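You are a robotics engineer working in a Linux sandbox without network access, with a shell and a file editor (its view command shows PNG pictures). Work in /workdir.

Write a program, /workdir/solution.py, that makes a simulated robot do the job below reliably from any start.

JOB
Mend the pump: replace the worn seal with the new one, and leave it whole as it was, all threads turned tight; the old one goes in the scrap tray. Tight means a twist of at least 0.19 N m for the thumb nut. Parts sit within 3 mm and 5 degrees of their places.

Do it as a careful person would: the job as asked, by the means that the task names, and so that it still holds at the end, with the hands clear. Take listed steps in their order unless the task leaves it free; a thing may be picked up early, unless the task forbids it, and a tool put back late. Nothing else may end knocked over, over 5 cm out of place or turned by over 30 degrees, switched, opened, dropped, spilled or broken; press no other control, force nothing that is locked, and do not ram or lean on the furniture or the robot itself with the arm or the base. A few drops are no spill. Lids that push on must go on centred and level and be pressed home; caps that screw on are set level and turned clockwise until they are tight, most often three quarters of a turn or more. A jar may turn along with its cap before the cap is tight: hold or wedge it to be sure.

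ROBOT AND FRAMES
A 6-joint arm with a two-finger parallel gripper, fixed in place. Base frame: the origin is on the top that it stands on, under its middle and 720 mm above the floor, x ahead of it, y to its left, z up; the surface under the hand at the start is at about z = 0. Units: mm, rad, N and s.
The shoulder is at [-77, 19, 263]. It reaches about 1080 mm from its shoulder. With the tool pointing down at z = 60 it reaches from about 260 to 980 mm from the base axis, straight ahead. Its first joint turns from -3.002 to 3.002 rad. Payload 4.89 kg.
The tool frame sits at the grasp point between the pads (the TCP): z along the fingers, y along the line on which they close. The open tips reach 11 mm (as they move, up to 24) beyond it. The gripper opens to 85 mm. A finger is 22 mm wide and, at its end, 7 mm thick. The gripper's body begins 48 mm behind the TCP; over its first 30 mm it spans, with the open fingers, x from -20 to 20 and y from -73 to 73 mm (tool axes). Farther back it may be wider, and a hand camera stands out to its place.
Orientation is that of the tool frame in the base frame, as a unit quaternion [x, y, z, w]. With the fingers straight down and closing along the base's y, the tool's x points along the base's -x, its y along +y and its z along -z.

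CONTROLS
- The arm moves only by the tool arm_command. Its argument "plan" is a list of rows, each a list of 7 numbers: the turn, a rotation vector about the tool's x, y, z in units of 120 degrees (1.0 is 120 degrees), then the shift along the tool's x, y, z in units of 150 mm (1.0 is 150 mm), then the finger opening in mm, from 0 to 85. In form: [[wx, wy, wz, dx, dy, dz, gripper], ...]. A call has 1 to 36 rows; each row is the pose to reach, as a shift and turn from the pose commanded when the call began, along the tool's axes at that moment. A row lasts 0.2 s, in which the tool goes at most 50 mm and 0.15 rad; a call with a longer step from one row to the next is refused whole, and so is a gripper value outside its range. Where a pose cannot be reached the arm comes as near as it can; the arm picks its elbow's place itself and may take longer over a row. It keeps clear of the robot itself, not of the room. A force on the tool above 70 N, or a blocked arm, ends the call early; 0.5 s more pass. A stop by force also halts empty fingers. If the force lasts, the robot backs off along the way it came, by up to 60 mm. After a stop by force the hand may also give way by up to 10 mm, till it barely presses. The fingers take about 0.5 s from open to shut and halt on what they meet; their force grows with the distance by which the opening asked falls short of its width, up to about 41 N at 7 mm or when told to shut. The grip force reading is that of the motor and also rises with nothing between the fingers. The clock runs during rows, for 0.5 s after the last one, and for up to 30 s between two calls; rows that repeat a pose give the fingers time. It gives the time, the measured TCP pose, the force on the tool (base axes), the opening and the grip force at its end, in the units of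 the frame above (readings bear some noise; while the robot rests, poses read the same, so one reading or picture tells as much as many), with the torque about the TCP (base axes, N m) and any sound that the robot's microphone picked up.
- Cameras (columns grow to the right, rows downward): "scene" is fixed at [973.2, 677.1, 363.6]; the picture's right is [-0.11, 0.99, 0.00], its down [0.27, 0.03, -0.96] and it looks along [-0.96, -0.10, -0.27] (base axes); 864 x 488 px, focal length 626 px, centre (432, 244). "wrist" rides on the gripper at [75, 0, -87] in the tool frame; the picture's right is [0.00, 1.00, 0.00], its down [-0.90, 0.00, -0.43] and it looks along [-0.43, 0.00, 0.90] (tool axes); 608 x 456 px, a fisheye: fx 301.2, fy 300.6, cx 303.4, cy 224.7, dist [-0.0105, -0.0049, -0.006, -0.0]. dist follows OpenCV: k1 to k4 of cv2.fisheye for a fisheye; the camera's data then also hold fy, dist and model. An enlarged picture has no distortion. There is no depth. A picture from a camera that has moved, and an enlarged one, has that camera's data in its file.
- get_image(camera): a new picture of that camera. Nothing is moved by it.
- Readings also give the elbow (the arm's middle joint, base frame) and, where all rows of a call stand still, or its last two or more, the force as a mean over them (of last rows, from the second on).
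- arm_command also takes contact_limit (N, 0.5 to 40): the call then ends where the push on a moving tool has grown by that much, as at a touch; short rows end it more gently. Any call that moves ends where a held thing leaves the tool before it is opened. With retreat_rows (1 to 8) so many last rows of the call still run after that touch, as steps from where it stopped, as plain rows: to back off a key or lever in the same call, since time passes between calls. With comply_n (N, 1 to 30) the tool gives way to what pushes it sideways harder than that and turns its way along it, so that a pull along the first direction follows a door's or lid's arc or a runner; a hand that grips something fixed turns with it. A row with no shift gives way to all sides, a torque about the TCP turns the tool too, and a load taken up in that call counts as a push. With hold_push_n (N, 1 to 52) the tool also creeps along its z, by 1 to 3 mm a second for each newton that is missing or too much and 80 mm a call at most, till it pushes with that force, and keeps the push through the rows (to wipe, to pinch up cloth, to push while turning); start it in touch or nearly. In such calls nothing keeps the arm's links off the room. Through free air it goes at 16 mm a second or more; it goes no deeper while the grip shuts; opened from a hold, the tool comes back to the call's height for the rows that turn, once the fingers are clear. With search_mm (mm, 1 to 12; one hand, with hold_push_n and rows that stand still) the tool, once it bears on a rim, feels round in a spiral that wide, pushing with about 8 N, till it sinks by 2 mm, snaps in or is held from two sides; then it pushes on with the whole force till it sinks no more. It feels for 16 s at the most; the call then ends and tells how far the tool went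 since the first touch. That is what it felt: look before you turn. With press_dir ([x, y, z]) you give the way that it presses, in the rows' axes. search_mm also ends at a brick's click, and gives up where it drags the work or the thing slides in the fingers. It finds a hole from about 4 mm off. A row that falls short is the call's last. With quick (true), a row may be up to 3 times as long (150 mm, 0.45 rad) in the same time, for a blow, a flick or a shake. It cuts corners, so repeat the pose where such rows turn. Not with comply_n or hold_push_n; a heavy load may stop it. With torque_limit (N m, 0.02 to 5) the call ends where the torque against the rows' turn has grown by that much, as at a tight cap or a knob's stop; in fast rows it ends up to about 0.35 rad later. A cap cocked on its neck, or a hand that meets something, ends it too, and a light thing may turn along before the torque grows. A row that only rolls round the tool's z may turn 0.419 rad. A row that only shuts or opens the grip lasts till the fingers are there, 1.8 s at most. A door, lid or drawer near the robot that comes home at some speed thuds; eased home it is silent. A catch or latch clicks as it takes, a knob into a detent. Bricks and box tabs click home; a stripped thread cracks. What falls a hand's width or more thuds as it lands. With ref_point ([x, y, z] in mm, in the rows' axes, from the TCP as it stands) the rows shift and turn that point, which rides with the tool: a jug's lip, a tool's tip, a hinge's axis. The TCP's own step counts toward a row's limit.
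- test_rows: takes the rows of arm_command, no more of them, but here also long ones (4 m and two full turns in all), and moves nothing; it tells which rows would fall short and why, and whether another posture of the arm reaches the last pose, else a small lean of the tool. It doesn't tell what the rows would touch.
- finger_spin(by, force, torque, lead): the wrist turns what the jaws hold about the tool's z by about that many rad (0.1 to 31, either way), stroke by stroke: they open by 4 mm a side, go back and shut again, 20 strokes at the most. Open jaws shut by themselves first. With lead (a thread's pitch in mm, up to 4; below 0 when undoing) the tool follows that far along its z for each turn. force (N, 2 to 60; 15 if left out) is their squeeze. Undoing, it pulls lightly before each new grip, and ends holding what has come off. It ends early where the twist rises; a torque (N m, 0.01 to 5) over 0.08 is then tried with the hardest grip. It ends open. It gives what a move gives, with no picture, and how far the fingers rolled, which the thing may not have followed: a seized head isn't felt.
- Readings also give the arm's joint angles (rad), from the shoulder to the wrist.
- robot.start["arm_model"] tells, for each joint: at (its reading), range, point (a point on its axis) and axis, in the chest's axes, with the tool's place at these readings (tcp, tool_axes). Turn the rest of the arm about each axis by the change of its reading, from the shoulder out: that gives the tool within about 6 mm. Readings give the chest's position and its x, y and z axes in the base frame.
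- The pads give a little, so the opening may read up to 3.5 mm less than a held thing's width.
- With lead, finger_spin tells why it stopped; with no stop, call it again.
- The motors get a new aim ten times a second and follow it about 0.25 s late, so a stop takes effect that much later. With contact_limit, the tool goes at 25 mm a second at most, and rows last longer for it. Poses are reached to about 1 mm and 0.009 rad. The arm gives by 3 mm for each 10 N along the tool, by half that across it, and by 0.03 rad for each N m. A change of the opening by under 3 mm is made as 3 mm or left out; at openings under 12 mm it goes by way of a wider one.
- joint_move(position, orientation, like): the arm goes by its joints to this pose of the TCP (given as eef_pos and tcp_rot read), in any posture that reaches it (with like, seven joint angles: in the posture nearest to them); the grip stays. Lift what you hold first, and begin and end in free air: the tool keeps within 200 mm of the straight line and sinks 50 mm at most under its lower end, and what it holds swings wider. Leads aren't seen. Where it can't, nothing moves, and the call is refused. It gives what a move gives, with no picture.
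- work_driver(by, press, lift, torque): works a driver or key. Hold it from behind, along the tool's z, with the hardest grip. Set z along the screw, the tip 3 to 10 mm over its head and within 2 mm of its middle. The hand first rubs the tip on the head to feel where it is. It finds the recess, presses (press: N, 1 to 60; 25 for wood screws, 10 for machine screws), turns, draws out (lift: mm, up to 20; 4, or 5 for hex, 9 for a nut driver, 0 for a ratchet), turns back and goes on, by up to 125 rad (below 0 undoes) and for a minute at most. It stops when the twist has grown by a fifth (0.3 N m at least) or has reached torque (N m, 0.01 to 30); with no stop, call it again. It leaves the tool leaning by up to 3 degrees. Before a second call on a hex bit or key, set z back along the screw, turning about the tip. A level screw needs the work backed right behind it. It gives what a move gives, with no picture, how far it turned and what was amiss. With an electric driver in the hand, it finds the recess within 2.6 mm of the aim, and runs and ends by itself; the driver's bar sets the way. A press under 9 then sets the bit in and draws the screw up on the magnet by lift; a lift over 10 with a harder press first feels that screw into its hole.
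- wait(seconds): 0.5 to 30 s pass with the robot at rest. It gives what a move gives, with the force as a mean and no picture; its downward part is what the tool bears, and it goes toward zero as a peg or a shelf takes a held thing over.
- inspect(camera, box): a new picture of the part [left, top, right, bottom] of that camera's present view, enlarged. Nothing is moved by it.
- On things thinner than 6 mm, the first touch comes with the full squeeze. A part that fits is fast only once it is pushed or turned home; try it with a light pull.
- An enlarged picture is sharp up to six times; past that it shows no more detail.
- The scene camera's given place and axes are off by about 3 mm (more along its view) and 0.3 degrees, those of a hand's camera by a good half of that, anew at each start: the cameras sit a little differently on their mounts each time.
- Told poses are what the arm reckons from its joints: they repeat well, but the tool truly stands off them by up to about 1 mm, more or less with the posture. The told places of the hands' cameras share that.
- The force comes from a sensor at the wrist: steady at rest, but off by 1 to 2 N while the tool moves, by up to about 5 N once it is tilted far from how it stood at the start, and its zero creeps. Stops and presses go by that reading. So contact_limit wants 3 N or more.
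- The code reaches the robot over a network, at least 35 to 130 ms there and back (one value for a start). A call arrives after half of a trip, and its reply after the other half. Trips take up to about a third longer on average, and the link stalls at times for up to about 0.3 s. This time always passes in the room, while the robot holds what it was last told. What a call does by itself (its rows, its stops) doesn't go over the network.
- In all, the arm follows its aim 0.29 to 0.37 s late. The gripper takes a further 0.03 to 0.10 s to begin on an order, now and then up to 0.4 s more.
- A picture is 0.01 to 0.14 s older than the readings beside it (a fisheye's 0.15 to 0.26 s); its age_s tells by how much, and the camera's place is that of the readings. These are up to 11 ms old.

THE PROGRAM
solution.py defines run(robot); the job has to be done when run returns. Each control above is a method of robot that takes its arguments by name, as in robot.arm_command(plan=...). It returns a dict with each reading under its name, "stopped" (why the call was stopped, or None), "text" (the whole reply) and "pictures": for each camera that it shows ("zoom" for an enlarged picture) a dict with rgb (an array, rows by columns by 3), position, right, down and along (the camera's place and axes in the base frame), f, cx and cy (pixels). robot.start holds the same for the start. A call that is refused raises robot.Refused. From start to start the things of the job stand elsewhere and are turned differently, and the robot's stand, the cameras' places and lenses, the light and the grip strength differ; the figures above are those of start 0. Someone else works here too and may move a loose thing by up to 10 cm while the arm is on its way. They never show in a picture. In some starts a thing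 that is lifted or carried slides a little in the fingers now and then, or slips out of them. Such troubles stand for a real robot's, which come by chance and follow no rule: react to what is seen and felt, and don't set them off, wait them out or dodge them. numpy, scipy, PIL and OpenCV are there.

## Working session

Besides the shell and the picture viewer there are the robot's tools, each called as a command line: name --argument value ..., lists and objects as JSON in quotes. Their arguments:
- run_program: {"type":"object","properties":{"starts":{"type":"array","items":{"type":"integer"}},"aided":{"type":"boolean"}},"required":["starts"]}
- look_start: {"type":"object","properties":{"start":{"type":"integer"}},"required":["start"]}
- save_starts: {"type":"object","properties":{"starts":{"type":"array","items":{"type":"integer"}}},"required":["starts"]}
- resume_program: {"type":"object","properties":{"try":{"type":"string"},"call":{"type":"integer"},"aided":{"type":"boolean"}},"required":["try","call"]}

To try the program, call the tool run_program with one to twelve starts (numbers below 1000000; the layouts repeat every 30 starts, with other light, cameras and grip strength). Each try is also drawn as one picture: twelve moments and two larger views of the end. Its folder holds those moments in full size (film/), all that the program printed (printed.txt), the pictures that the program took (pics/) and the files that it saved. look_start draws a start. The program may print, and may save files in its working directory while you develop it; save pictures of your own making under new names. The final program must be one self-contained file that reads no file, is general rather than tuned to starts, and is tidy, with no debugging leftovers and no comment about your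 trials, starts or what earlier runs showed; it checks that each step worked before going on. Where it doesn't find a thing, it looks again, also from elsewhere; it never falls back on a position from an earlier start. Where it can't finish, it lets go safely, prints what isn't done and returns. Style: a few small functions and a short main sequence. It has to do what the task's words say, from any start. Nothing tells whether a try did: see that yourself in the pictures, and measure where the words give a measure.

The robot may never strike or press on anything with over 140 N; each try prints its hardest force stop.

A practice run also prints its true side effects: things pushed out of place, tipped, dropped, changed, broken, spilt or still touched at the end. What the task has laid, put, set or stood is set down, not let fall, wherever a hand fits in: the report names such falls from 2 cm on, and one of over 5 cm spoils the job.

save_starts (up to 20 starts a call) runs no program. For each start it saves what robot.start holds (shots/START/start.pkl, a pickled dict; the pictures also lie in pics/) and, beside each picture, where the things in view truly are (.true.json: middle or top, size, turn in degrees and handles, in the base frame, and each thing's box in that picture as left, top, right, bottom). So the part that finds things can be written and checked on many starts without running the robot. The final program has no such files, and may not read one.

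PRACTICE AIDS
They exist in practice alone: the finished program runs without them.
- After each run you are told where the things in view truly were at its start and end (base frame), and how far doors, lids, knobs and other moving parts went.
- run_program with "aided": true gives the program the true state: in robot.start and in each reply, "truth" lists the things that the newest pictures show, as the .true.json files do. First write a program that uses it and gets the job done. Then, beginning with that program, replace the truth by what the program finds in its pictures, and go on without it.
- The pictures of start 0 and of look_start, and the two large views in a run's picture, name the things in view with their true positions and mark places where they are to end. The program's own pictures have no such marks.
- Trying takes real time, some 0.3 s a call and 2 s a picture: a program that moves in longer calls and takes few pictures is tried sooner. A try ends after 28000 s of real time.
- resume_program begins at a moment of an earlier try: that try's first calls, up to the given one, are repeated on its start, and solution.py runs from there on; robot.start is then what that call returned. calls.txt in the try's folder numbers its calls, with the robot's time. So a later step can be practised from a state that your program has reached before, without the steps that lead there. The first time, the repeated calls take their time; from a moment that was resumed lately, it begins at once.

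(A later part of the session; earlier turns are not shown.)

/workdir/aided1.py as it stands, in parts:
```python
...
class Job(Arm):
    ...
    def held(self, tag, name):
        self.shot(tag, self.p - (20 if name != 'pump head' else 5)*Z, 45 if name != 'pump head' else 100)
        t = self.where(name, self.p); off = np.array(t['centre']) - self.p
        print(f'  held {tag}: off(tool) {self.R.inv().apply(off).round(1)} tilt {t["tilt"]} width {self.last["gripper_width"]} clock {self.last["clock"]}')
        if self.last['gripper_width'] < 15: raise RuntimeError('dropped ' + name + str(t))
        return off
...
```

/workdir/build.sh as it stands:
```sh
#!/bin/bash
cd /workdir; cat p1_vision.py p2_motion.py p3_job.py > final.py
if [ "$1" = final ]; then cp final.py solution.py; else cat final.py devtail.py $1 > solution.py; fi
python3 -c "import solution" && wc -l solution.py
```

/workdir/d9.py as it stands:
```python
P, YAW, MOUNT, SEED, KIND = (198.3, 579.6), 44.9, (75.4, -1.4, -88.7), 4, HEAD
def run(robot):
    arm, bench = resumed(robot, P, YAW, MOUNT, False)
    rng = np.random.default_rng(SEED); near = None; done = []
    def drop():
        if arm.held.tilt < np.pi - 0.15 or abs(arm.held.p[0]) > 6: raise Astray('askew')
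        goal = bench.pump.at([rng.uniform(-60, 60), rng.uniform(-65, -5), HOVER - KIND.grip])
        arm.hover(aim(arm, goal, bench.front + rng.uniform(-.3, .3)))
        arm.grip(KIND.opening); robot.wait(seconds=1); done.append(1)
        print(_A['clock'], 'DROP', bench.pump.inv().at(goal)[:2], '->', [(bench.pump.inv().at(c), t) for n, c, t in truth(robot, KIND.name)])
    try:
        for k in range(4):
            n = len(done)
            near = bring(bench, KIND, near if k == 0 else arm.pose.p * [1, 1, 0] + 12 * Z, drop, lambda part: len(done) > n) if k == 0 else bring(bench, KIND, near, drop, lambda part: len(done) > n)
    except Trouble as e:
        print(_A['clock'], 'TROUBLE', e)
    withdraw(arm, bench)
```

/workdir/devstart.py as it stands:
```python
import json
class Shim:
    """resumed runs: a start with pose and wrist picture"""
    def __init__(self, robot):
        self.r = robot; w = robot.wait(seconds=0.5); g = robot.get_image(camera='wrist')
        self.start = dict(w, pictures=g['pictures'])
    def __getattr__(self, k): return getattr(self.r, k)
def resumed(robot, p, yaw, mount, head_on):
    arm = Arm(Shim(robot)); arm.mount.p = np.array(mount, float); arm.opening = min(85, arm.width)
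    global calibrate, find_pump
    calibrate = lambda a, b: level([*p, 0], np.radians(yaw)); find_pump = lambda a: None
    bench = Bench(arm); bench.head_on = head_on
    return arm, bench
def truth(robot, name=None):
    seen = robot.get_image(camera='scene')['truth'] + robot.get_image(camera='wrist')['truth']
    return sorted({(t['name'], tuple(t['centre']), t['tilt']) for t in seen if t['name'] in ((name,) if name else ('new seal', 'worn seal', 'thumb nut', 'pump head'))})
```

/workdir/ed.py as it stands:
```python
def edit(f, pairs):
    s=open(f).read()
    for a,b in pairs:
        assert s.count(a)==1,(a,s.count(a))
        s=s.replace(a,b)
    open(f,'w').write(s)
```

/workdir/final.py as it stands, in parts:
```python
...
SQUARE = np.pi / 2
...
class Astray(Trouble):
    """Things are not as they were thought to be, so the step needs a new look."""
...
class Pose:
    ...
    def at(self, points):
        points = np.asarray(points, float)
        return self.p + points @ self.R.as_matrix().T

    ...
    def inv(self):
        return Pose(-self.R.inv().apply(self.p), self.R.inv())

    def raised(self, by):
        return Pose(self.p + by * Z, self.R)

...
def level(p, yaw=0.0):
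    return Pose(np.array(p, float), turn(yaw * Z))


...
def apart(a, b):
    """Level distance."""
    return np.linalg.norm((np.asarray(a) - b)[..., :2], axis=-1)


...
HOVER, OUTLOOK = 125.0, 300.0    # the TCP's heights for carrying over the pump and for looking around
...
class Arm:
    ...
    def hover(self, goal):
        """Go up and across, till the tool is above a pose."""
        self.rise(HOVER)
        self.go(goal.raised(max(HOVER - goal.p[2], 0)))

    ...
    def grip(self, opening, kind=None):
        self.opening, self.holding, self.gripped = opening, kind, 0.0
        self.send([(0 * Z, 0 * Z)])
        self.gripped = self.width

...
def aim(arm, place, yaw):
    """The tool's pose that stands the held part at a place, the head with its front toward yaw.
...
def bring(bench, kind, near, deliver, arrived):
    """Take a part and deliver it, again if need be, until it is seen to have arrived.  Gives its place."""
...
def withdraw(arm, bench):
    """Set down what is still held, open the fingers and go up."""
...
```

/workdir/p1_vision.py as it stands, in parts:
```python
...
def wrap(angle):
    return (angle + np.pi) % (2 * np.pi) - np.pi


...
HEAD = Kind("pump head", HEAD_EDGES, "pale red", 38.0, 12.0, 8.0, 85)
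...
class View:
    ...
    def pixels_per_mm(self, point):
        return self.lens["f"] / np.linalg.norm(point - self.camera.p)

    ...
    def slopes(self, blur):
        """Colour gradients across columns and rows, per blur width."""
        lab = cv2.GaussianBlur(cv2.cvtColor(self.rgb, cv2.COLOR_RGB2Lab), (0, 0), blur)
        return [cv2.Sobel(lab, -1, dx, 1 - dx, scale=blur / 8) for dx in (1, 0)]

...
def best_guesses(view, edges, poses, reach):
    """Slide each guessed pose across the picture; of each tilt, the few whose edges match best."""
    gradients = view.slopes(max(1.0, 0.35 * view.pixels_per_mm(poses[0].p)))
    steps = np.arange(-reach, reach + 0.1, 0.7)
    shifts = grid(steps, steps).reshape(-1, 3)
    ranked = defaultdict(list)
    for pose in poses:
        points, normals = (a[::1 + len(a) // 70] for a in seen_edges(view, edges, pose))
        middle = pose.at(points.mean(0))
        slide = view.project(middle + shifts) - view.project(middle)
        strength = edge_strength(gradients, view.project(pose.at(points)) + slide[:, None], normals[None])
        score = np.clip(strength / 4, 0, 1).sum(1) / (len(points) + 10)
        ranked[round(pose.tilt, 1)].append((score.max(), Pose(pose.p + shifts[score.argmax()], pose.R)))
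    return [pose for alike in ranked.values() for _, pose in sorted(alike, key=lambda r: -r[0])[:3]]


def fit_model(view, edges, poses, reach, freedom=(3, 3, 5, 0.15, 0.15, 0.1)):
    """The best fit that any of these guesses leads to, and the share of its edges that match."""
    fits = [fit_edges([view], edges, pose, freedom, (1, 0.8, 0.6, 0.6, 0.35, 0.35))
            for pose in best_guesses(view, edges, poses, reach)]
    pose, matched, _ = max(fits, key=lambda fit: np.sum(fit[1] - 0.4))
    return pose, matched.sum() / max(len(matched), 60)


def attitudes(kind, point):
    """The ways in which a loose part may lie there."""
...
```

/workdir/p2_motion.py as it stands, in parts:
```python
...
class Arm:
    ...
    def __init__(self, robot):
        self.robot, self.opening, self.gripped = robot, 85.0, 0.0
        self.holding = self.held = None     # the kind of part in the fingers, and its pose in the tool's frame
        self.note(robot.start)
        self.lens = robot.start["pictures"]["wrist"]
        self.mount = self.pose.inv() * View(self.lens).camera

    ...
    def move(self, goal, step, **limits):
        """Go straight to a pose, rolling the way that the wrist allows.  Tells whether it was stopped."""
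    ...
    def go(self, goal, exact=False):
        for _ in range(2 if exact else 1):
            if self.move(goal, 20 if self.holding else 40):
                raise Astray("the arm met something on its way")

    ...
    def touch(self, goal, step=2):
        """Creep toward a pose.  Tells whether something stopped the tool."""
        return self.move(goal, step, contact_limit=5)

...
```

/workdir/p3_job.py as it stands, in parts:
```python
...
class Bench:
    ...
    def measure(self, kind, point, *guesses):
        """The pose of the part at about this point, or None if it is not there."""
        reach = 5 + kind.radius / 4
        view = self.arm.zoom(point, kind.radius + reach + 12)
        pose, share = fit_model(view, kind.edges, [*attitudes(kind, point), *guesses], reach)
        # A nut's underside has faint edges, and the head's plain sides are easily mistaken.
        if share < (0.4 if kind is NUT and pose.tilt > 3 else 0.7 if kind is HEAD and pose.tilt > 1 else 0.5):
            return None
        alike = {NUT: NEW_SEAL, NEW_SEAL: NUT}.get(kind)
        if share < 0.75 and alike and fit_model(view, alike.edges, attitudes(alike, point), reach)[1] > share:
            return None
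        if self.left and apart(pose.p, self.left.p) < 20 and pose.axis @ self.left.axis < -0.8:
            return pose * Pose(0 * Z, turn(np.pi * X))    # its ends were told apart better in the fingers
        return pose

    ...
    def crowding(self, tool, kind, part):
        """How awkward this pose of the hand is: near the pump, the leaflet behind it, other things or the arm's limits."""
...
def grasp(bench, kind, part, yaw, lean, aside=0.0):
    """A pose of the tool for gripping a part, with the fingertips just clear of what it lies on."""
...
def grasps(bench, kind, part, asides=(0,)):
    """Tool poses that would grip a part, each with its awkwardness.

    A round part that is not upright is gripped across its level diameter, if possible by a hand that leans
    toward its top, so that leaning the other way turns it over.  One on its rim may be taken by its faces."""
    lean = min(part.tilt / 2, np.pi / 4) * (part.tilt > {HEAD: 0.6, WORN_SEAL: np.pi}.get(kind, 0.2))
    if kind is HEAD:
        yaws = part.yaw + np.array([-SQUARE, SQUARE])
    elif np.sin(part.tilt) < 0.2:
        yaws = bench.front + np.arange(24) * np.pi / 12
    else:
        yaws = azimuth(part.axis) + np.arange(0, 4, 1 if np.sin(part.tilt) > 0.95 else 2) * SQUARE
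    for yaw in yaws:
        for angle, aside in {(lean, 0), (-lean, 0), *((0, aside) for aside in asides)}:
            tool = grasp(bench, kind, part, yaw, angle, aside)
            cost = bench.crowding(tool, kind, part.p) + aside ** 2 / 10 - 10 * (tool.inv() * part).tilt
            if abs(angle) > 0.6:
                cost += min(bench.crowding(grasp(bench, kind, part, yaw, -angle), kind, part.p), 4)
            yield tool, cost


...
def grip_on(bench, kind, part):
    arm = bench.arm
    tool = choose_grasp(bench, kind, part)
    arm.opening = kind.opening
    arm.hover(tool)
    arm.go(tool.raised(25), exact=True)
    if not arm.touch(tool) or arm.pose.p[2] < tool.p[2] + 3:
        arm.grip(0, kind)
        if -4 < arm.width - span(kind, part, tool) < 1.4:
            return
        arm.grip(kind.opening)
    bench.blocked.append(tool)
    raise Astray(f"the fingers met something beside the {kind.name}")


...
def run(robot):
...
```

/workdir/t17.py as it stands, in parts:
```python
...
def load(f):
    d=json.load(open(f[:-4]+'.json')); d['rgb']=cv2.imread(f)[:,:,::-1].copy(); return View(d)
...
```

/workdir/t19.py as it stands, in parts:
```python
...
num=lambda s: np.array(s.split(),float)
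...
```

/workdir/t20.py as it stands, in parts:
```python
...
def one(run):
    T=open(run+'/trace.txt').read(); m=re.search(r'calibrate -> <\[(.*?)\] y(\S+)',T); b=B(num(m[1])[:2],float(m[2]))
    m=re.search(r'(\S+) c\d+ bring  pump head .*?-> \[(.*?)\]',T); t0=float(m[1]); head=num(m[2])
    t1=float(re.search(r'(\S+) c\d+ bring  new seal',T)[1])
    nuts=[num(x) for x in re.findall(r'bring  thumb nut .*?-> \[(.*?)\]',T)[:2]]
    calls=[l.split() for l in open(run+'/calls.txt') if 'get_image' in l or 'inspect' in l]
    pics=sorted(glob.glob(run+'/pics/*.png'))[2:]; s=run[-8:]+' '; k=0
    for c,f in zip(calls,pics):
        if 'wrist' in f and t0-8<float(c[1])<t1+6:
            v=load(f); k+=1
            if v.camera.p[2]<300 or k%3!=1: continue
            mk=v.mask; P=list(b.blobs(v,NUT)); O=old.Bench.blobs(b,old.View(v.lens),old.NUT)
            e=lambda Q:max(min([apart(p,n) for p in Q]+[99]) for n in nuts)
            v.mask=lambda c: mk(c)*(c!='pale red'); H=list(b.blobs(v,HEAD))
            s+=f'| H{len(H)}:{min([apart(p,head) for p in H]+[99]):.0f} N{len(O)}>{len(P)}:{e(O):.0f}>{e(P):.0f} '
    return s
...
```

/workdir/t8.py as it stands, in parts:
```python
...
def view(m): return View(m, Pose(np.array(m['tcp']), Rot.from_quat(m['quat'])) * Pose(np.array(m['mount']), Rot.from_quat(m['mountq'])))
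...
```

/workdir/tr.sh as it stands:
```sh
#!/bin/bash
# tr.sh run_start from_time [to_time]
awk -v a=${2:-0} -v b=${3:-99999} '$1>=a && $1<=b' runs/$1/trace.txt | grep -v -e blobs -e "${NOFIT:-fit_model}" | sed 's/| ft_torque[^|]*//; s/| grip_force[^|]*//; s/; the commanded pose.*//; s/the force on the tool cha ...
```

View /workdir/v/a.png

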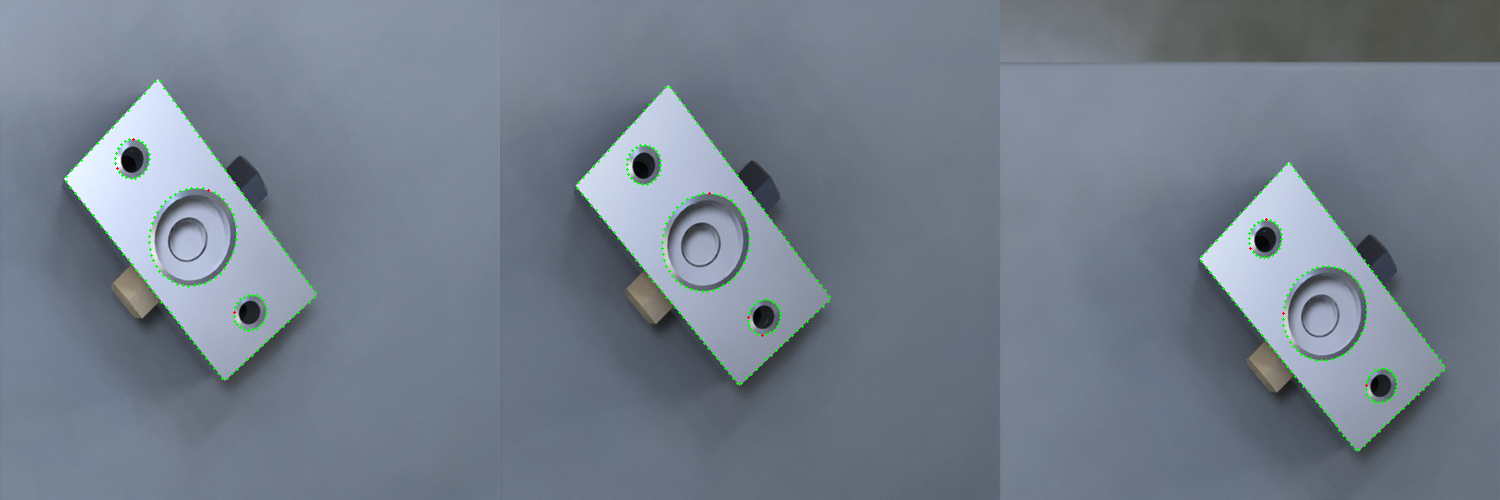

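```bash
cd /workdir && cat > e.py <<'E'
from ed import edit
edit('p1_vision.py', [
("""    gradients = view.slopes(max(1.0, 0.35 * view.pixels_per_mm(poses[0].p)))
    steps = np.arange(-reach, reach + 0.1, 0.7)
""", """    step = max(0.7, reach / 20)
    gradients = view.slopes(max(1.0, step / 2 * view.pixels_per_mm(poses[0].p)))
    steps = np.arange(-reach, reach + 0.1, step)
"""),
])
edit('p3_job.py', [("reach = 5 + kind.radius / 4", "reach = 0.7 * kind.radius")])
E
python3 e.py; ./build.sh final; cat > t23.py <<'E'
from t19 import *
def one(run):
    rng=np.random.default_rng(int(run[-3:]))
    T=open(run+'/trace.txt').read(); s=run[-8:]
    calls=[l.split() for l in open(run+'/calls.txt') if 'get_image' in l or 'inspect' in l]
    pics=sorted(glob.glob(run+'/pics/*.png'))[2:]
    for m in re.finditer(r'(\S+) c\d+ find  pump head .*?-> <\[(.*?)\] y(\S+)',T):
        t0=float(m[1]); head=num(m[2])
        for c,f in zip(calls,pics):
            if 'zoom' in f and t0-.1<float(c[1])<=t0+.2:
                v=load(f); g=head+[*rng.uniform(-20,20,2),0]; g[2]=12 if head[2]<30 else 62; t=time.time()
                p,q=fit_model(v,HEAD.edges,attitudes(HEAD,g),0.7*38)
                s+=f' | {q:.2f} d{np.linalg.norm(p.p-head):.1f} y{np.degrees(wrap(p.yaw-np.radians(float(m[3])))):.1f}'
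    return s+f' {time.time()-t:.1f}s'
if __name__=='__main__':
    runs=[r for r in sorted(glob.glob('runs/02[68]_start*'))]
    with Pool(6) as P: print('\n'.join(P.map(one,runs)))
    for n,g in ((946,(340,228)),(976,(340,228)),(979,(302,215))):
        p,q=fit_model(load(f'runs/036_start138/pics/{n}_zoom.png'),HEAD.edges,attitudes(HEAD,np.array([*g,12.])),0.7*38); print(p.p.round(),round(q,2))
E
OMP_NUM_THREADS=1 python3 t23.py
```

```text
1010 solution.py
start106 | 0.82 d1.0 y-0.0 | 0.86 d1.2 y-0.0 | 0.89 d1.3 y-0.1 | 0.83 d1.3 y-0.1 10.5s
start107 | 0.88 d1.5 y0.0 | 0.91 d1.7 y-0.0 | 0.94 d1.0 y-0.0 | 0.89 d1.0 y-0.0 8.1s
start108 | 0.91 d2.4 y0.0 | 0.93 d2.5 y0.0 | 0.94 d2.7 y-0.1 | 0.86 d2.2 y-0.0 10.3s
start110 | 0.87 d2.2 y0.0 | 0.90 d2.1 y-0.0 | 0.89 d2.2 y0.0 | 0.90 d2.3 y-0.0 8.9s
start112 | 0.84 d2.4 y0.0 | 0.89 d2.2 y-0.0 | 0.88 d2.0 y-0.1 | 0.90 d2.2 y-0.0 10.2s
start114 | 0.85 d2.8 y-0.1 | 0.90 d2.5 y0.1 | 0.89 d3.2 y0.0 | 0.90 d2.4 y0.0 9.6s
start115 | 0.89 d1.3 y0.1 | 0.93 d1.7 y0.0 | 0.91 d1.0 y0.1 | 0.90 d1.4 y0.1 13.4s
start116 | 0.88 d2.2 y0.0 | 0.93 d1.9 y0.1 10.8s
start119 | 0.87 d2.1 y-0.0 | 0.86 d1.3 y-0.1 | 0.88 d1.3 y0.1 | 0.85 d1.7 y-0.0 7.2s
start125 | 0.85 d2.7 y-0.0 | 0.86 d2.6 y-0.0 | 0.90 d3.0 y-0.0 | 0.90 d2.5 y-0.1 11.1s
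start127 | 0.89 d1.7 y-0.1 | 0.93 d1.6 y-0.1 | 0.89 d1.2 y0.0 10.8s
start130 | 0.91 d2.4 y0.0 | 0.90 d1.9 y0.0 | 0.95 d1.7 y0.1 | 0.88 d2.3 y0.1 9.3s
start116 | 0.87 d2.5 y-0.1 | 0.87 d2.6 y-0.1 | 0.90 d2.3 y0.1 | 0.91 d2.4 y0.0 | 0.88 d2.1 y0.0 9.6s
start131 | 0.86 d2.8 y0.1 | 0.90 d2.7 y0.1 | 0.90 d2.8 y0.0 | 0.87 d3.0 y0.1 10.4s
start132 | 0.86 d3.2 y0.1 | 0.89 d3.0 y0.1 | 0.86 d3.6 y-0.0 11.0s
start133 | 0.86 d2.7 y-0.1 | 0.89 d3.3 y0.1 | 0.90 d2.9 y-0.0 | 0.89 d3.4 y-0.0 10.5s
start134 | 0.89 d2.3 y0.1 | 0.96 d2.7 y-0.0 | 0.96 d1.9 y-0.0 | 0.86 d2.0 y0.0 8.7s
start135 | 0.87 d2.5 y0.0 | 0.92 d2.5 y-0.1 | 0.90 d2.6 y0.0 | 0.88 d2.3 y-0.1 8.5s
start136 | 0.84 d4.9 y-0.1 | 0.89 d4.2 y-0.2 | 0.85 d4.3 y-0.1 | 0.85 d4.5 y-0.0 | 0.83 d4.8 y-0.1 6.9s
start137 | 0.76 d4.0 y0.1 | 0.90 d4.2 y0.0 | 0.91 d4.7 y-0.0 | 0.84 d4.1 y0.0 9.4s
start138 | 0.90 d2.8 y-0.0 | 0.90 d2.7 y-0.1 | 0.91 d2.6 y-0.1 | 0.91 d2.2 y-0.1 9.5s
start139 | 0.81 d3.4 y0.1 | 0.93 d2.9 y0.1 | 0.92 d3.0 y0.1 | 0.92 d2.7 y0.0 | 0.88 d3.6 y0.1 3.1s
start140 | 0.89 d2.1 y-0.0 | 0.93 d2.1 y-0.1 | 0.92 d2.3 y-0.2 | 0.90 d1.8 y-0.1 7.7s
start141 | 0.86 d2.1 y0.1 | 0.88 d1.9 y0.0 | 0.91 d1.9 y-0.0 | 0.81 d1.3 y-0.1 5.1s
[324. 213.  11.] 0.97
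[324. 213.  11.] 0.97
[324. 213.  11.] 0.97
```

```bash
cd /workdir && ./build.sh "devstart.py d9.py"
```

```text
1099 solution.py
```

resume_program --try "034_start138" --call 827 --aided true

```text
start 138: the program ran to its end; ended at 1914 s after 346 calls; force stops 0; side effects: pp nut1 on the floor; pp scrap was pushed out of place; picture: runs/037_start138/film.png
truly, at the start (base frame, mm): new seal middle [382.0, 533.0, 6.0], turned 6.0 degrees; pump head middle [198.0, 580.0, 62.0], turned 45.0 degrees; thumb nut middle [178.0, 560.0, 82.0], turned 45.0 degrees; thumb nut middle [218.0, 600.0, 82.0], turned 45.0 degrees; scrap top [368.0, 721.0, 4.0], turned 42.0 degrees; leaflet middle [-64.0, 681.0, 133.0], turned 41.0 degrees; seal rest middle [85.0, 410.0, 7.0], turned 49.0 degrees; bleed screw middle [-144.0, 295.0, 23.0], turned 45.0 degrees; vacuum gauge middle [-87.0, 238.0, 27.0], turned 45.0 degrees; yellow cartridge middle [-175.0, 239.0, 46.0], turned 45.0 degrees; red cartridge middle [-208.0, 272.0, 46.0], turned 45.0 degrees; green cartridge middle [-143.0, 206.0, 46.0], turned 45.0 degrees
truly, at the end (base frame, mm): new seal middle [198.0, 580.0, 56.0], turned -9.0 degrees; pump head middle [326.0, 472.0, 12.0], turned 131.0 degrees; thumb nut middle [531.0, 402.0, 8.0], turned 10.0 degrees; worn seal middle [377.0, 771.0, 10.0], turned 89.0 degrees; scrap top [384.0, 800.0, 4.0], turned 44.0 degrees; scrap tray middle [384.0, 800.0, 11.0], turned 44.0 degrees; seal rest middle [81.0, 415.0, 7.0], turned 45.0 degrees
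Trying again: askew.
Trying again: askew.
1538.5 DROP [ 53.2 -34.3] -> []
Trying again: askew.
Trying again: askew.
1660.5 DROP [-50.3 -28.6] -> [(array([-230.3,  -93.2,   12. ]), 180)]
Trying again: askew.
Trying again: askew.
1783.4 DROP [ 36.2 -54.5] -> [(array([  21.5, -148. ,   12. ]), 180)]
Trying again: askew.
Trying again: askew.
1896.6 DROP [  5.3 -10.9] -> [(array([  14.5, -166.4,   12. ]), 0)]
```

```bash
cd /workdir && ./tr.sh 037_start138 1535 1665 | cut -c1-160 | head -24
```

```text
1553.5 c83 find  pump head [262.3 591.7  22. ] -> <[374.6 643.6  12.7] y-21.9 t179.7> 
1553.5 c83 bring  pump head None   -> [374.6 643.6  12.7] 
1566.0 c88 find  pump head [374.6 643.6  12.7] -> <[374.8 644.1  13. ] y-22.0 t179.7> 
1566.0 c88 choose_grasp  pump head <[374.8 644.1  12.2] y-22.0 t179.7> -> <[373.5 640.9  19. ] y-112.0 t135.0> 
1579.8 c93 grip_on  pump head <[374.8 644.1  12.2] y-22.0 t179.7> -> None 
1582.5 c95 look_in_hand -> None lean -135.6 w 75.9
1582.5 c95 in place? <[378.  649.6  14.5] y-111.7 t134.4> -0.4 [170.6 -80.3  12. ]
1588.5 c97    ! eef_pos: [377.5, 649.9, 29.2] | ft_force: [3.4, -1.2, -3.3] | w: 75.9 | stopped in row 8: touch
1601.6 c103 find  pump head [375.1 642.1  12. ] -> <[373.6 644.1  26.9] y-21.8 t89.3> 
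1601.6 c103 choose_grasp  pump head <[373.6 644.1  26.1] y-21.8 t89.3> -> <[372.3 641.   29.6] y-111.8 t135.4> 
1615.1 c108 grip_on  pump head <[373.6 644.1  26.1] y-21.8 t89.3> -> None 
1617.8 c110 look_in_hand -> None lean -45.0 w 75.9
1617.8 c110 in place? <[374.5 646.4  15. ] y-111.9 t135.0> -0.4 [168.9 -78.7  12. ]
1625.2 c112    ! eef_pos: [374.1, 646.4, 17.7] | ft_force: [2.8, -0.2, -3.3] | w: 75.9 | stopped in row 14: touch
1638.3 c118 find  pump head [371.8 641.7  12. ] -> <[371.9 643.7  12.8] y-21.2 t0.1> 
1638.3 c118 choose_grasp  pump head <[371.9 643.7  12.8] y-21.2 t0.1> -> <[371.9 643.7  20.8] y-111.2 t180.0> 
1650.9 c123 grip_on  pump head <[371.9 643.7  12.8] y-21.2 t0.1> -> None 
1653.8 c125 look_in_hand -> None lean -0.1 w 75.9
```

View /workdir/runs/037_start138/film.png

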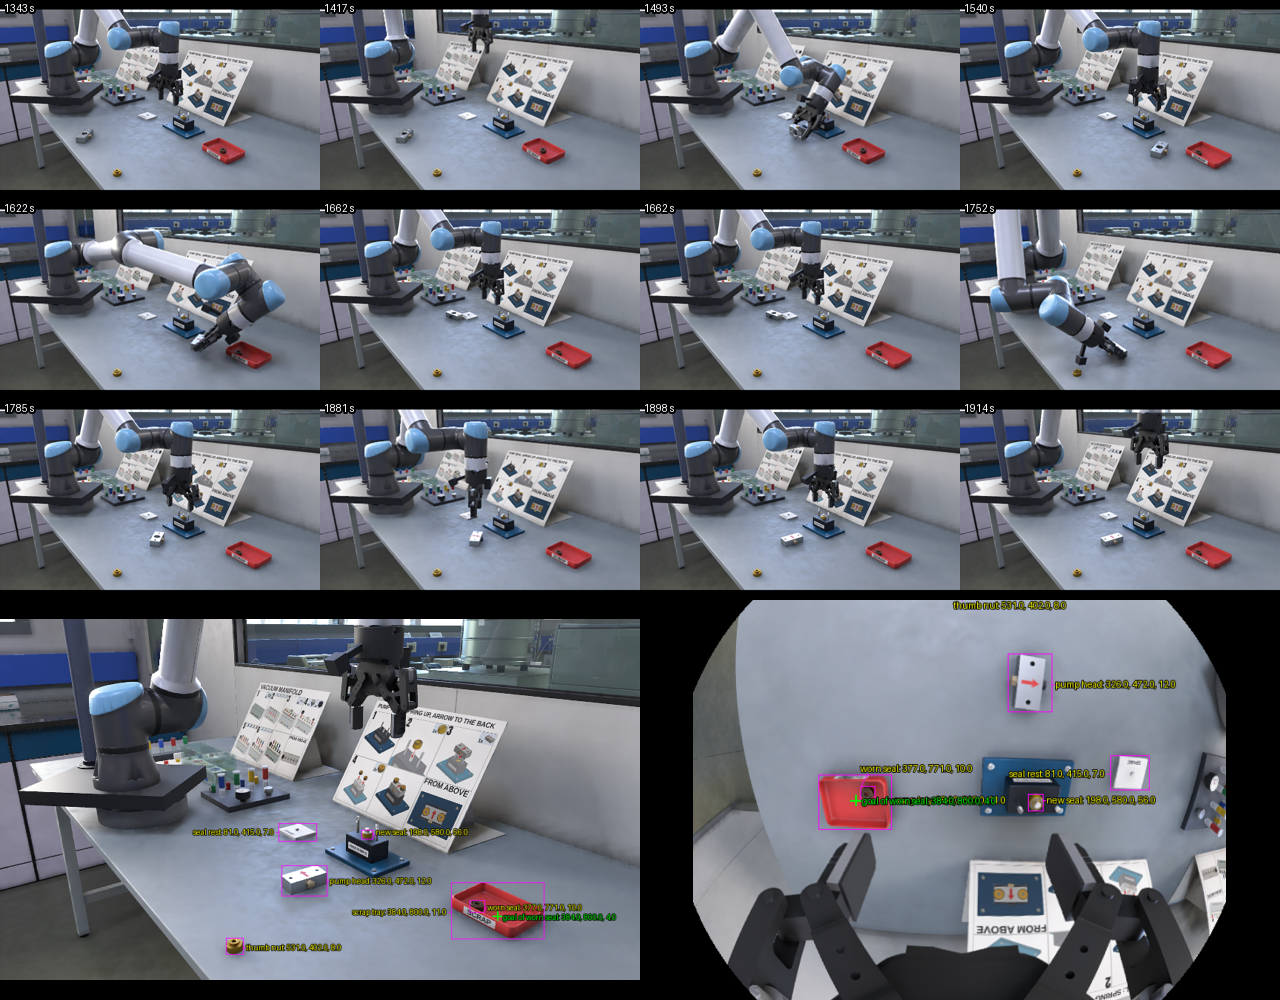

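```bash
cd /workdir; for s in 139 141; do grep calibrate runs/028_start$s/trace.txt; grep -E "bring  (pump head|worn)" runs/028_start$s/trace.txt | cut -c1-60; done; awk '$2>=455 && $2<=466' runs/028_start139/calls.txt | tr '\n' ';'; echo; awk '$2>=346 && $2<=352' runs/028_start141/calls.txt | tr '\n' ';'; cat > d9.py <<'E'
P, YAW, MOUNT, SEED, KIND, HEAD_ON, N = SETUP
def run(robot):
    arm, bench = resumed(robot, P, YAW, MOUNT, HEAD_ON)
    rng = np.random.default_rng(SEED); near = None; done = []
    def drop():
        if arm.held.tilt < np.pi - 0.15 or abs(arm.held.p[0]) > 6: raise Astray('askew')
        goal = bench.pump.at([rng.uniform(-50, 50), rng.uniform(-70, 3), HOVER - KIND.grip])
        arm.hover(aim(arm, goal, bench.front + rng.uniform(-.3, .3)))
        arm.grip(KIND.opening); robot.wait(seconds=1); done.append(1)
        print(_A['clock'], 'DROP', bench.pump.inv().at(goal)[:2], '->', [(bench.pump.inv().at(c).round().tolist(), t) for n, c, t in truth(robot, KIND.name)])
    try:
        for k in range(N):
            n = len(done)
            near = bring(bench, KIND, near, drop, lambda part: len(done) > n)
    except Trouble as e:
        print(_A['clock'], 'TROUBLE', e)
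    withdraw(arm, bench)
E
```

```text
21.2 c10 calibrate -> <[ 270.1 -599.8   -0. ] y-90.1 t0.0> mount [ 76.7  -0.4 -90. ]
292.6 c137 bring  pump head [ 270.1 -599.8   62. ]   -> [ 13
344.9 c161 bring  worn seal [ 270.1 -599.8   55.5]   -> [ 24
478.0 c219 bring  pump head [ 139.6 -689.2   13.3]   -> [ 26
20.9 c10 calibrate -> <[303.1 756.7  -0. ] y45.0 t0.0> mount [ 76.3  -0.4 -88.4]
294.9 c137 bring  pump head [303.1 756.7  62. ]   -> [475.3 
347.4 c161 bring  worn seal [303.1 756.7  55.5]   -> [472.2 
506.6 c238 bring  pump head [475.3 706.7  13.6]   -> [301.8 

198 347.4 s arm_command;199 347.5 s get_image;200 348.7 s arm_command;201 348.8 s get_image;202 350.0 s wait;203 350.1 s inspect;
```

```bash
cd /workdir && awk '$2>=477 && $2<=481' runs/028_start139/calls.txt | tr '\n' ';'; echo "SETUP = (270.1, -599.8), -90.1, (76.7, -0.4, -90.0), 1, NUT, True, 14" > setup.py;  ./build.sh "devstart.py setup.py d9.py"
```

```text
280 478.0 s wait;281 478.1 s inspect;1100 solution.py
```

resume_program --try "028_start139" --call 281 --aided true

```text
start 139: the program ran to its end; ended at 1401 s after 634 calls; force stops 14, the hardest at 88 N; side effects: none; picture: runs/038_start139/film.png
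truly, at the start (base frame, mm): new seal middle [363.0, -491.0, 6.0], turned -99.0 degrees; pump head middle [270.0, -600.0, 62.0], turned -90.0 degrees; thumb nut middle [270.0, -572.0, 82.0], turned -90.0 degrees; thumb nut middle [270.0, -628.0, 82.0], turned -90.0 degrees; scrap top [250.0, -820.0, 4.0], turned -93.0 degrees; red cartridge middle [339.0, -95.0, 46.0], turned -90.0 degrees; bleed screw middle [310.0, -157.0, 23.0], turned -90.0 degrees; yellow cartridge middle [293.0, -95.0, 46.0], turned -90.0 degrees; yellow stopcock middle [336.0, -40.0, 23.0], turned -90.0 degrees; green cartridge middle [247.0, -95.0, 46.0], turned -90.0 degrees; vacuum gauge middle [230.0, -157.0, 27.0], turned -90.0 degrees; blue stopcock middle [290.0, -40.0, 23.0], turned -90.0 degrees; fittings holder middle [270.0, -95.0, 8.0], turned -90.0 degrees; blue cartridge middle [201.0, -95.0, 46.0], turned -90.0 degrees; red stopcock middle [244.0, -40.0, 23.0], turned -90.0 degrees; seal rest middle [230.0, -400.0, 7.0], turned -86.0 degrees
truly, at the end (base frame, mm): pump head middle [270.0, -600.0, 62.0], turned -90.0 degrees; thumb nut middle [545.0, -135.0, 13.0], turned -126.0 degrees; thumb nut middle [264.0, -653.0, 23.0], turned -121.0 degrees; worn seal middle [250.0, -821.0, 10.0], turned -135.0 degrees; scrap top [250.0, -820.0, 4.0], turned -93.0 degrees; leaflet middle [520.0, -638.0, 133.0], turned -90.0 degrees; scrap tray middle [250.0, -820.0, 11.0], turned -93.0 degrees; seal rest middle [230.0, -400.0, 7.0], turned -86.0 degrees
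507.5 DROP [ 1.2 -0.6] -> [([21.0, -194.0, 8.0], 0), ([3.0, 3.0, 82.0], 0)]
545.2 DROP [ 44.9 -47.2] -> [([21.0, -194.0, 8.0], 0), ([10.0, -47.0, 18.0], 180)]
Trying again: askew.
Trying again: askew.
659.4 DROP [ 32.8 -40.1] -> [([21.0, -194.0, 8.0], 0), ([22.0, -67.0, 8.0], 0)]
697.5 DROP [-47.2 -15. ] -> [([21.0, -194.0, 8.0], 0), ([-375.0, 209.0, 13.0], 90), ([-382.0, 214.0, 13.0], 90)]
738.7 DROP [-17.  -12.4] -> [([-17.0, -13.0, 82.0], 0), ([-465.0, 274.0, 13.0], 90)]
774.6 DROP [ -4.7 -60.2] -> [([-29.0, -195.0, 8.0], 0), ([-465.0, 274.0, 13.0], 90)]
817.4 DROP [-29.7 -50.9] -> [([-29.0, -125.0, 8.0], 180), ([-465.0, 274.0, 13.0], 90)]
Trying again: askew.
Trying again: askew.
924.3 DROP [-22.  -34.6] -> [([-22.0, -42.0, 18.0], 180), ([-465.0, 274.0, 13.0], 90)]
Trying again: askew.
Trying again: askew.
1037.9 DROP [ 46.2 -17.1] -> [([53.0, -6.0, 23.0], 90), ([-465.0, 274.0, 13.0], 90)]
Trying again: the fingers met something beside the thumb nut.
Trying again: the fingers met something beside the thumb nut.
Trying again: the fingers met something beside the thumb nut.
Trying again: the fingers met something beside the thumb nut.
Trying again: the fingers met something beside the thumb nut.
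Trying again: the fingers met something beside the thumb nut.
Trying again: the arm met something on its way.
Trying again: the arm met something on its way.
Trying again: the arm met something on its way.
Trying again: the arm met something on its way.
Trying again: the arm met something on its way.
Trying again: the arm met something on its way.
Trying again: the arm met something on its way.
Trying again: the arm met something on its way.
Trying again: the arm met something on its way.
Trying again: the arm met something on its way.
Trying again: the arm met something on its way.
Trying again: the arm met something on its way.
Trying again: the arm met something on its way.
Trying again: the arm met something on its way.
1398.0 TROUBLE the thumb nut could not be brought to its place
```

```bash
cd /workdir && ./tr.sh 038_start139 1037 1200 | grep -v -e "RAISED" | cut -c1-165 | head -34; python3 - <<'E'
import glob
calls=[l.split() for l in open('/workdir/runs/038_start139/calls.txt') if 'get_image' in l or 'inspect' in l]
pics=sorted(glob.glob('/workdir/runs/038_start139/pics/*.png'))
print(len(calls),len(pics),pics[-3:])
E
```

```text
1048.0 c259 find  thumb nut [ 252.6 -646.2   17.5] -> <[ 264.3 -652.    24.7] y59.0 t89.9> 
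1048.0 c259 bring  thumb nut [ 228.2 -576.2   19.7]   -> [ 264.3 -652.    24.7] 
1058.8 c263 find  thumb nut [ 264.3 -652.    24.7] -> <[ 264.3 -652.6   25.1] y59.0 t89.9> 
1058.8 c263 choose_grasp  thumb nut <[ 264.3 -652.6   22.3] y59.0 t89.9> -> <[ 258.4 -662.5   35.8] y59.2 t135.0> 
1070.7 c268    ! eef_pos: [257.3, -663.8, 65.8] | ft_force: [-4.0, -2.0, 1.0] | w: 38.4 | stopped in row 3: touch
1084.4 c274 find  thumb nut [ 264.3 -652.    17.5] -> <[ 264.6 -651.8   23.7] y58.4 t89.7> 
1084.4 c274 choose_grasp  thumb nut <[ 264.6 -651.8   22.3] y58.4 t89.7> -> <[ 260.9 -657.8   41.8] y-121.1 t180.0> 
1092.9 c278    ! eef_pos: [260.3, -658.5, 72.1] | ft_force: [-1.3, 2.1, 4.1] | w: 37.9 | stopped in row 3: touch
1103.2 c283 find  thumb nut [ 260.2 -658.3   17.5] -> <[ 264.1 -651.8   23. ] y57.7 t89.6> 
1103.2 c283 choose_grasp  thumb nut <[ 264.1 -651.8   22.3] y57.7 t89.6> -> <[ 258.1 -661.7   35.8] y58.4 t135.2> 
1115.4 c288    ! eef_pos: [256.8, -663.3, 65.6] | ft_force: [-6.2, -3.5, -0.1] | w: 38.4 | stopped in row 3: touch
1129.3 c294 find  thumb nut [ 263.8 -651.5   17.5] -> <[ 263.9 -652.1   24.7] y58.7 t89.9> 
1129.3 c294 choose_grasp  thumb nut <[ 263.9 -652.1   22.3] y58.7 t89.9> -> <[ 260.2 -658.1   41.8] y-121.0 t180.0> 
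1137.9 c298    ! eef_pos: [259.9, -657.7, 72.2] | ft_force: [-2.7, 3.9, 1.6] | w: 37.9 | stopped in row 3: touch
1148.7 c303 find  thumb nut [ 259.8 -657.7   17.5] -> <[ 264.3 -652.4   25.3] y59.3 t90.2> 
1148.7 c303 choose_grasp  thumb nut <[ 264.3 -652.4   22.3] y59.3 t90.2> -> <[ 260.7 -658.3   41.8] y-121.0 t180.0> 
1157.4 c307    ! eef_pos: [260.6, -657.8, 72.2] | ft_force: [-1.3, 2.0, 2.6] | w: 38.4 | stopped in row 3: touch
1167.9 c312 find  thumb nut [ 260.6 -657.8   17.5] -> <[ 264.5 -652.1   26.3] y59.2 t90.2> 
1167.9 c312 choose_grasp  thumb nut <[ 264.5 -652.1   22.3] y59.2 t90.2> -> <[ 258.5 -662.    35.7] y58.9 t135.0> 
1180.3 c317    ! eef_pos: [257.0, -663.4, 66.1] | ft_force: [-5.2, -2.7, 0.4] | w: 37.9 | stopped in row 3: touch
1194.0 c323 find  thumb nut [ 263.9 -651.5   17.5] -> <[ 264.2 -652.5   25.5] y59.2 t90.2> 
1194.0 c323 choose_grasp  thumb nut <[ 264.2 -652.5   22.3] y59.2 t90.2> -> <[ 267.6 -654.6   41.8] y148.9 t180.0> 
1199.6 c325    ! eef_pos: [266.8, -656.3, 100.3] | ft_force: [-2.6, -1.1, -3.0] | w: 43.6 | stops so far: 1, the hardest at 85 N | stopped in row 3: the force on the
268 207 ['/workdir/runs/038_start139/pics/968_zoom.png', '/workdir/runs/038_start139/pics/971_zoom.png', '/workdir/runs/038_start139/pics/972_wrist.png']
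```

View /workdir/runs/038_start139/film.png

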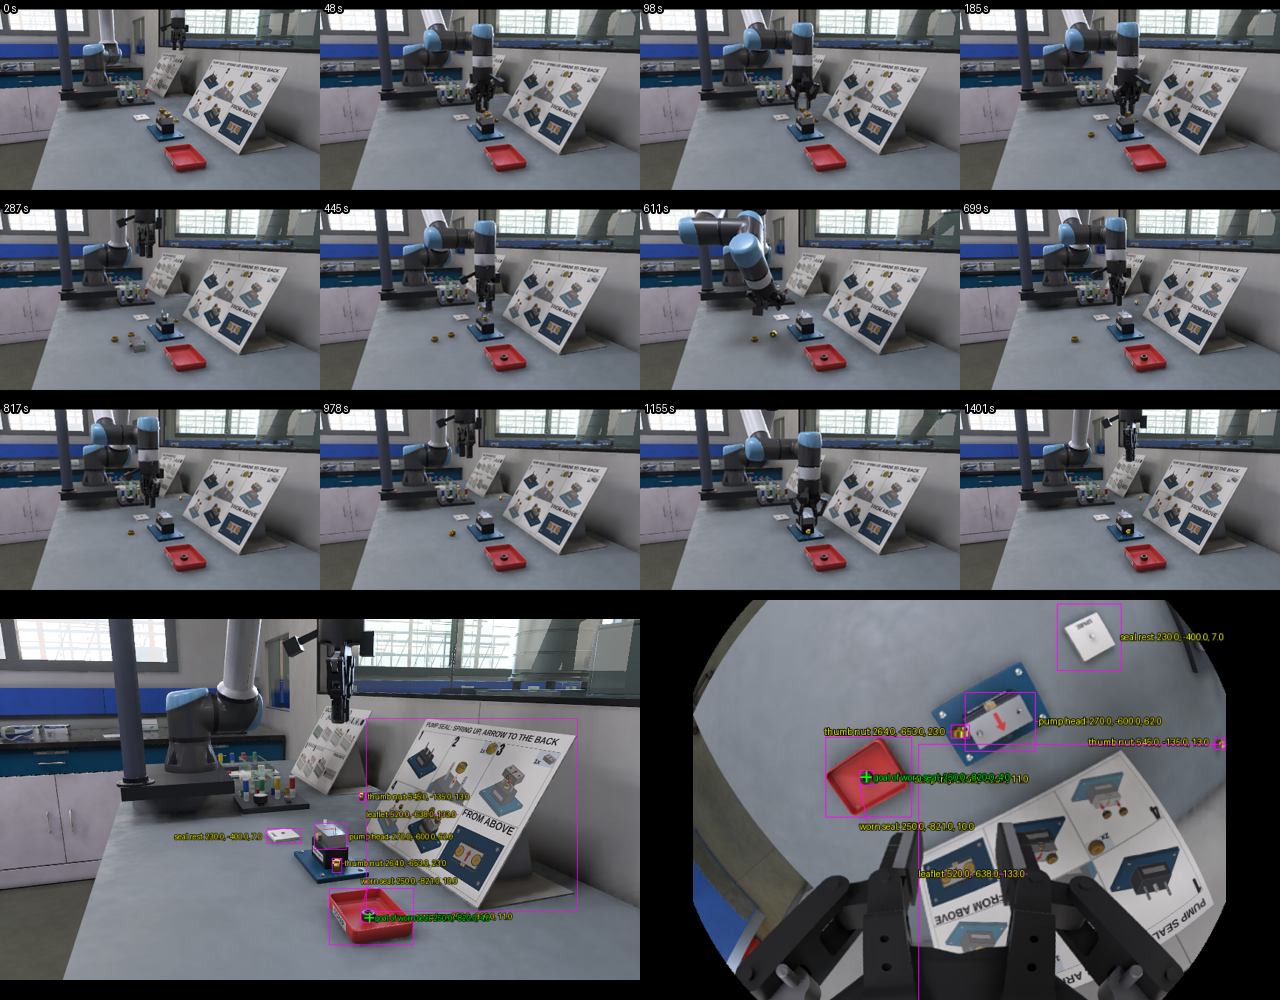

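```bash
cd /workdir && cat > e.py <<'E'
from ed import edit
edit('p3_job.py', [
("""    toward its top, so that leaning the other way turns it over.  One on its rim may be taken by its faces.\"\"\"
""", """    toward its top, so that leaning the other way turns it over.  One on its rim may be taken by its faces.
    Beside the pump the fingers may have to close along its wall instead, which swings the part round.\"\"\"
"""),
("""    for yaw in yaws:
        for angle, aside in {(lean, 0), (-lean, 0), *((0, aside) for aside in asides)}:
            tool = grasp(bench, kind, part, yaw, angle, aside)
            cost = bench.crowding(tool, kind, part.p) + aside ** 2 / 10 - 10 * (tool.inv() * part).tilt
""", """    beside_pump = kind is not HEAD and apart(part.p, bench.pump.p) < 80
    for yaw in [*yaws, *bench.front + np.arange(4 * beside_pump) * SQUARE]:
        for angle, aside in {(lean, 0), (-lean, 0), *((0, aside) for aside in asides)}:
            tool = grasp(bench, kind, part, yaw, angle, aside)
            misfit = aside ** 2 / 10 + 25 * abs(wrap(yaws - yaw)).min() - 10 * (tool.inv() * part).tilt
            cost = bench.crowding(tool, kind, part.p) + misfit
"""),
("""    arm.go(tool.raised(25), exact=True)
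    if not arm.touch(tool) or arm.pose.p[2] < tool.p[2] + 3:
""", """    stopped = arm.move(tool.raised(25), step=5, contact_limit=10) or arm.touch(tool)
    if not stopped or arm.pose.p[2] < tool.p[2] + 3:
"""),
])
edit('p2_motion.py', [
("""                raise Astray("the arm met something on its way")""", """                self.knocks += 1
                raise (Astray if self.knocks < 2 else Trouble)("the arm met something on its way")"""),
("self.robot, self.opening, self.gripped = robot, 85.0, 0.0", "self.robot, self.opening, self.gripped, self.knocks = robot, 85.0, 0.0, 0"),
])
E
python3 e.py; awk '$2>=1037 && $2<=1041' runs/038_start139/calls.txt | tr '\n' ';'; echo "SETUP = (270.1, -599.8), -90.1, (76.7, -0.4, -90.0), 2, NUT, True, 12" > setup.py;  ./build.sh "devstart.py setup.py d9.py"
```

```text
666 1037.9 s arm_command;667 1039.5 s wait;668 1039.6 s get_image;669 1039.7 s get_image;1104 solution.py
```

resume_program --try "038_start139" --call 669 --aided true

```text
start 139: the program ran to its end; ended at 1307 s after 166 calls; force stops 0; side effects: none; picture: runs/039_start139/film.png
truly, at the start (base frame, mm): new seal middle [363.0, -491.0, 6.0], turned -99.0 degrees; pump head middle [270.0, -600.0, 62.0], turned -90.0 degrees; thumb nut middle [270.0, -572.0, 82.0], turned -90.0 degrees; thumb nut middle [270.0, -628.0, 82.0], turned -90.0 degrees; scrap top [250.0, -820.0, 4.0], turned -93.0 degrees; red cartridge middle [339.0, -95.0, 46.0], turned -90.0 degrees; bleed screw middle [310.0, -157.0, 23.0], turned -90.0 degrees; yellow cartridge middle [293.0, -95.0, 46.0], turned -90.0 degrees; yellow stopcock middle [336.0, -40.0, 23.0], turned -90.0 degrees; green cartridge middle [247.0, -95.0, 46.0], turned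 -90.0 degrees; vacuum gauge middle [230.0, -157.0, 27.0], turned -90.0 degrees; blue stopcock middle [290.0, -40.0, 23.0], turned -90.0 degrees; fittings holder middle [270.0, -95.0, 8.0], turned -90.0 degrees; blue cartridge middle [201.0, -95.0, 46.0], turned -90.0 degrees; red stopcock middle [244.0, -40.0, 23.0], turned -90.0 degrees; seal rest middle [230.0, -400.0, 7.0], turned -86.0 degrees
truly, at the end (base frame, mm): pump head middle [270.0, -600.0, 62.0], turned -91.0 degrees; thumb nut middle [545.0, -135.0, 13.0], turned -126.0 degrees; thumb nut middle [79.0, -99.0, 13.0], turned 112.0 degrees; worn seal middle [250.0, -821.0, 10.0], turned -135.0 degrees; scrap top [250.0, -820.0, 4.0], turned -93.0 degrees; leaflet middle [520.0, -638.0, 133.0], turned -90.0 degrees; seal rest middle [230.0, -400.0, 7.0], turned -86.0 degrees; scrap tray middle [250.0, -820.0, 11.0], turned -93.0 degrees
Trying again: the thumb nut cannot be made out in the fingers.
Trying again: askew.
1146.0 DROP [-23.8 -48.2] -> [([-24.0, -109.0, 8.0], 180), ([-465.0, 274.0, 13.0], 90)]
Trying again: askew.
Trying again: askew.
1262.5 DROP [-40.8 -26.2] -> [([-500.0, -192.0, 13.0], 90), ([-465.0, 274.0, 13.0], 90)]
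1304.9 TROUBLE the thumb nut was not found
```

```bash
cd /workdir && python3 - <<'E'
import glob,re
from final import *
num=lambda s: np.array(s.replace(',',' ').split(),float)
for run in sorted(glob.glob('runs/02[2368]_start*')):
    L=open(run+'/trace.txt').read(); m=re.search(r'calibrate -> <\[(.*?)\] y(\S+)',L); pump=level(num(m[1]),np.radians(float(m[2]))); L=L.split('\n')
    for i,l in enumerate(L):
        if 'left the tool' in l:
            p=pump.inv().at(num(re.search(r'eef_pos: \[(.*?)\]',l)[1])); row=re.search(r'in row (\d+)',l)[1]
            f=next((x for x in L[i:] if ' find ' in x),''); g=re.search(r'find  (.*?) [\[N].*-> <\[(.*?)\] y\S+ t(\S+)>',f)
            prev=next(x for x in L[i::-1] if 'grip_on' in x or 'unscrew' in x)
            print(run[5:], l.split()[0], 'dt %.0f'%(float(l.split()[0])-float(prev.split()[0])), 'row',row, p.round().astype(int), (g[1], pump.inv().at(num(g[2])).round().astype(int).tolist(), g[3]) if g else f[:60])
E
```

```text
022_start61 587.2 dt 4 row 5 [ -27 -188  125] ('thumb nut', [44, -69, 7], '179.6')
022_start61 609.4 dt 4 row 5 [ 43 -80 125] ('thumb nut', [46, -69, 6], '179.3')
022_start61 671.1 dt 2 row 8 [ -11 -133   62] ('thumb nut', [14, -113, 9], '0.8')
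022_start61 693.2 dt 2 row 8 [  13 -114   65] ('thumb nut', [14, -113, 8], '0.7')
022_start68 493.0 dt 2 row 6 [   0 -129   55] ('thumb nut', [1, -131, 8], '1.2')
022_start68 661.6 dt 4 row 4 [   0 -196  113] ('thumb nut', [-25, -180, 11], '178.8')
022_start68 685.1 dt 2 row 8 [ -35 -174   58] ('thumb nut', [-21, -169, 7], '0.7')
022_start68 710.8 dt 4 row 4 [ -21 -169  125] ('thumb nut', [-20, -168, 6], '0.8')
022_start83 220.1 dt 9 row 4 [  18 -194   68] ('thumb nut', [0, -129, 6], '0.6')
023_start100 352.6 dt 6 row 5 [-116   37  124] ('new seal', [-106, 25, 3], '179.8')
023_start100 389.3 dt 14 row 5 [-83 -95 125] ('new seal', [-30, -164, 9], '90.3')
023_start101 230.7 dt 7 row 8 [  -5 -135  134] ('thumb nut', [5, -97, 6], '1.4')
023_start101 448.1 dt 8 row 9 [-17 -53 126] ('pump head', [-32, -96, 20], '11.2')
023_start93 109.6 dt 2 row 9 [-28   0 153] ('thumb nut', [-28, 0, 86], '0.5')
023_start95 479.7 dt 2 row 9 [ -49 -163   65] ('thumb nut', [-28, -136, 11], '178.8')
023_start95 515.1 dt 13 row 19 [  20 -128  126] ('thumb nut', [179, -76, 17], '88.4')
023_start99 396.7 dt 2 row 7 [ -75 -179   54] ('pump head', [-75, -185, 14], '0.6')
026_start106 443.3 dt 2 row 6 [ -21 -130   47] ('thumb nut', [-19, -140, 7], '1.1')
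026_start106 594.3 dt 1 row 5 [  45 -119   46] ('thumb nut', [46, -120, 6], '0.7')
026_start106 620.3 dt 5 row 3 [  45 -120  100] ('thumb nut', [54, -134, 17], '90.4')
026_start106 650.8 dt 8 row 9 [  23 -142  125] ('thumb nut', [14, -61, 11], '27.7')
026_start106 832.3 dt 7 row 7 [ 27  -7 125] ('thumb nut', [21, -11, 90], '90.3')
026_start107 451.8 dt 2 row 5 [   1 -130   47] ('thumb nut', [3, -128, 6], '0.9')
026_start119 226.0 dt 7 row 12 [ -63 -123  127] ('thumb nut', [-51, -108, 8], '0.9')
026_start130 231.3 dt 2 row 9 [ 28   0 153] ('thumb nut', [28, 0, 88], '1.0')
028_start116 420.4 dt 5 row 4 [ -91 -145   99] ('pump head', [-87, -149, 14], '0.8')
028_start132 476.3 dt 8 row 7 [-22 -30 124] ('thumb nut', [-32, -95, 8], '0.7')
028_start133 116.1 dt 8 row 12 [  -1 -124  126] ('thumb nut', [-5, -105, 8], '0.7')
028_start136 478.5 dt 2 row 6 [   0 -131   46] ('thumb nut', [-11, -124, 8], '0.7')
028_start137 118.9 dt 7 row 11 [  -5 -107  131] ('thumb nut', [-8, -84, 7], '1.0')
028_start137 230.3 dt 9 row 3 [   0 -150   77] ('thumb nut', [-136, -228, 10], '178.9')
028_start140 109.6 dt 2 row 8 [-28   0 151] ('thumb nut', [-27, 0, 88], '1.2')
028_start140 509.3 dt 6 row 5 [   8 -118  125] ('thumb nut', [-57, -135, 7], '0.4')
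```

```bash
cd /workdir; echo "SETUP = (303.1, 756.7), 45.0, (76.3, -0.4, -88.4), 5, NEW_SEAL, False, 12" > setup.py;  ./build.sh "devstart.py setup.py d9.py"
```

```text
1104 solution.py
```

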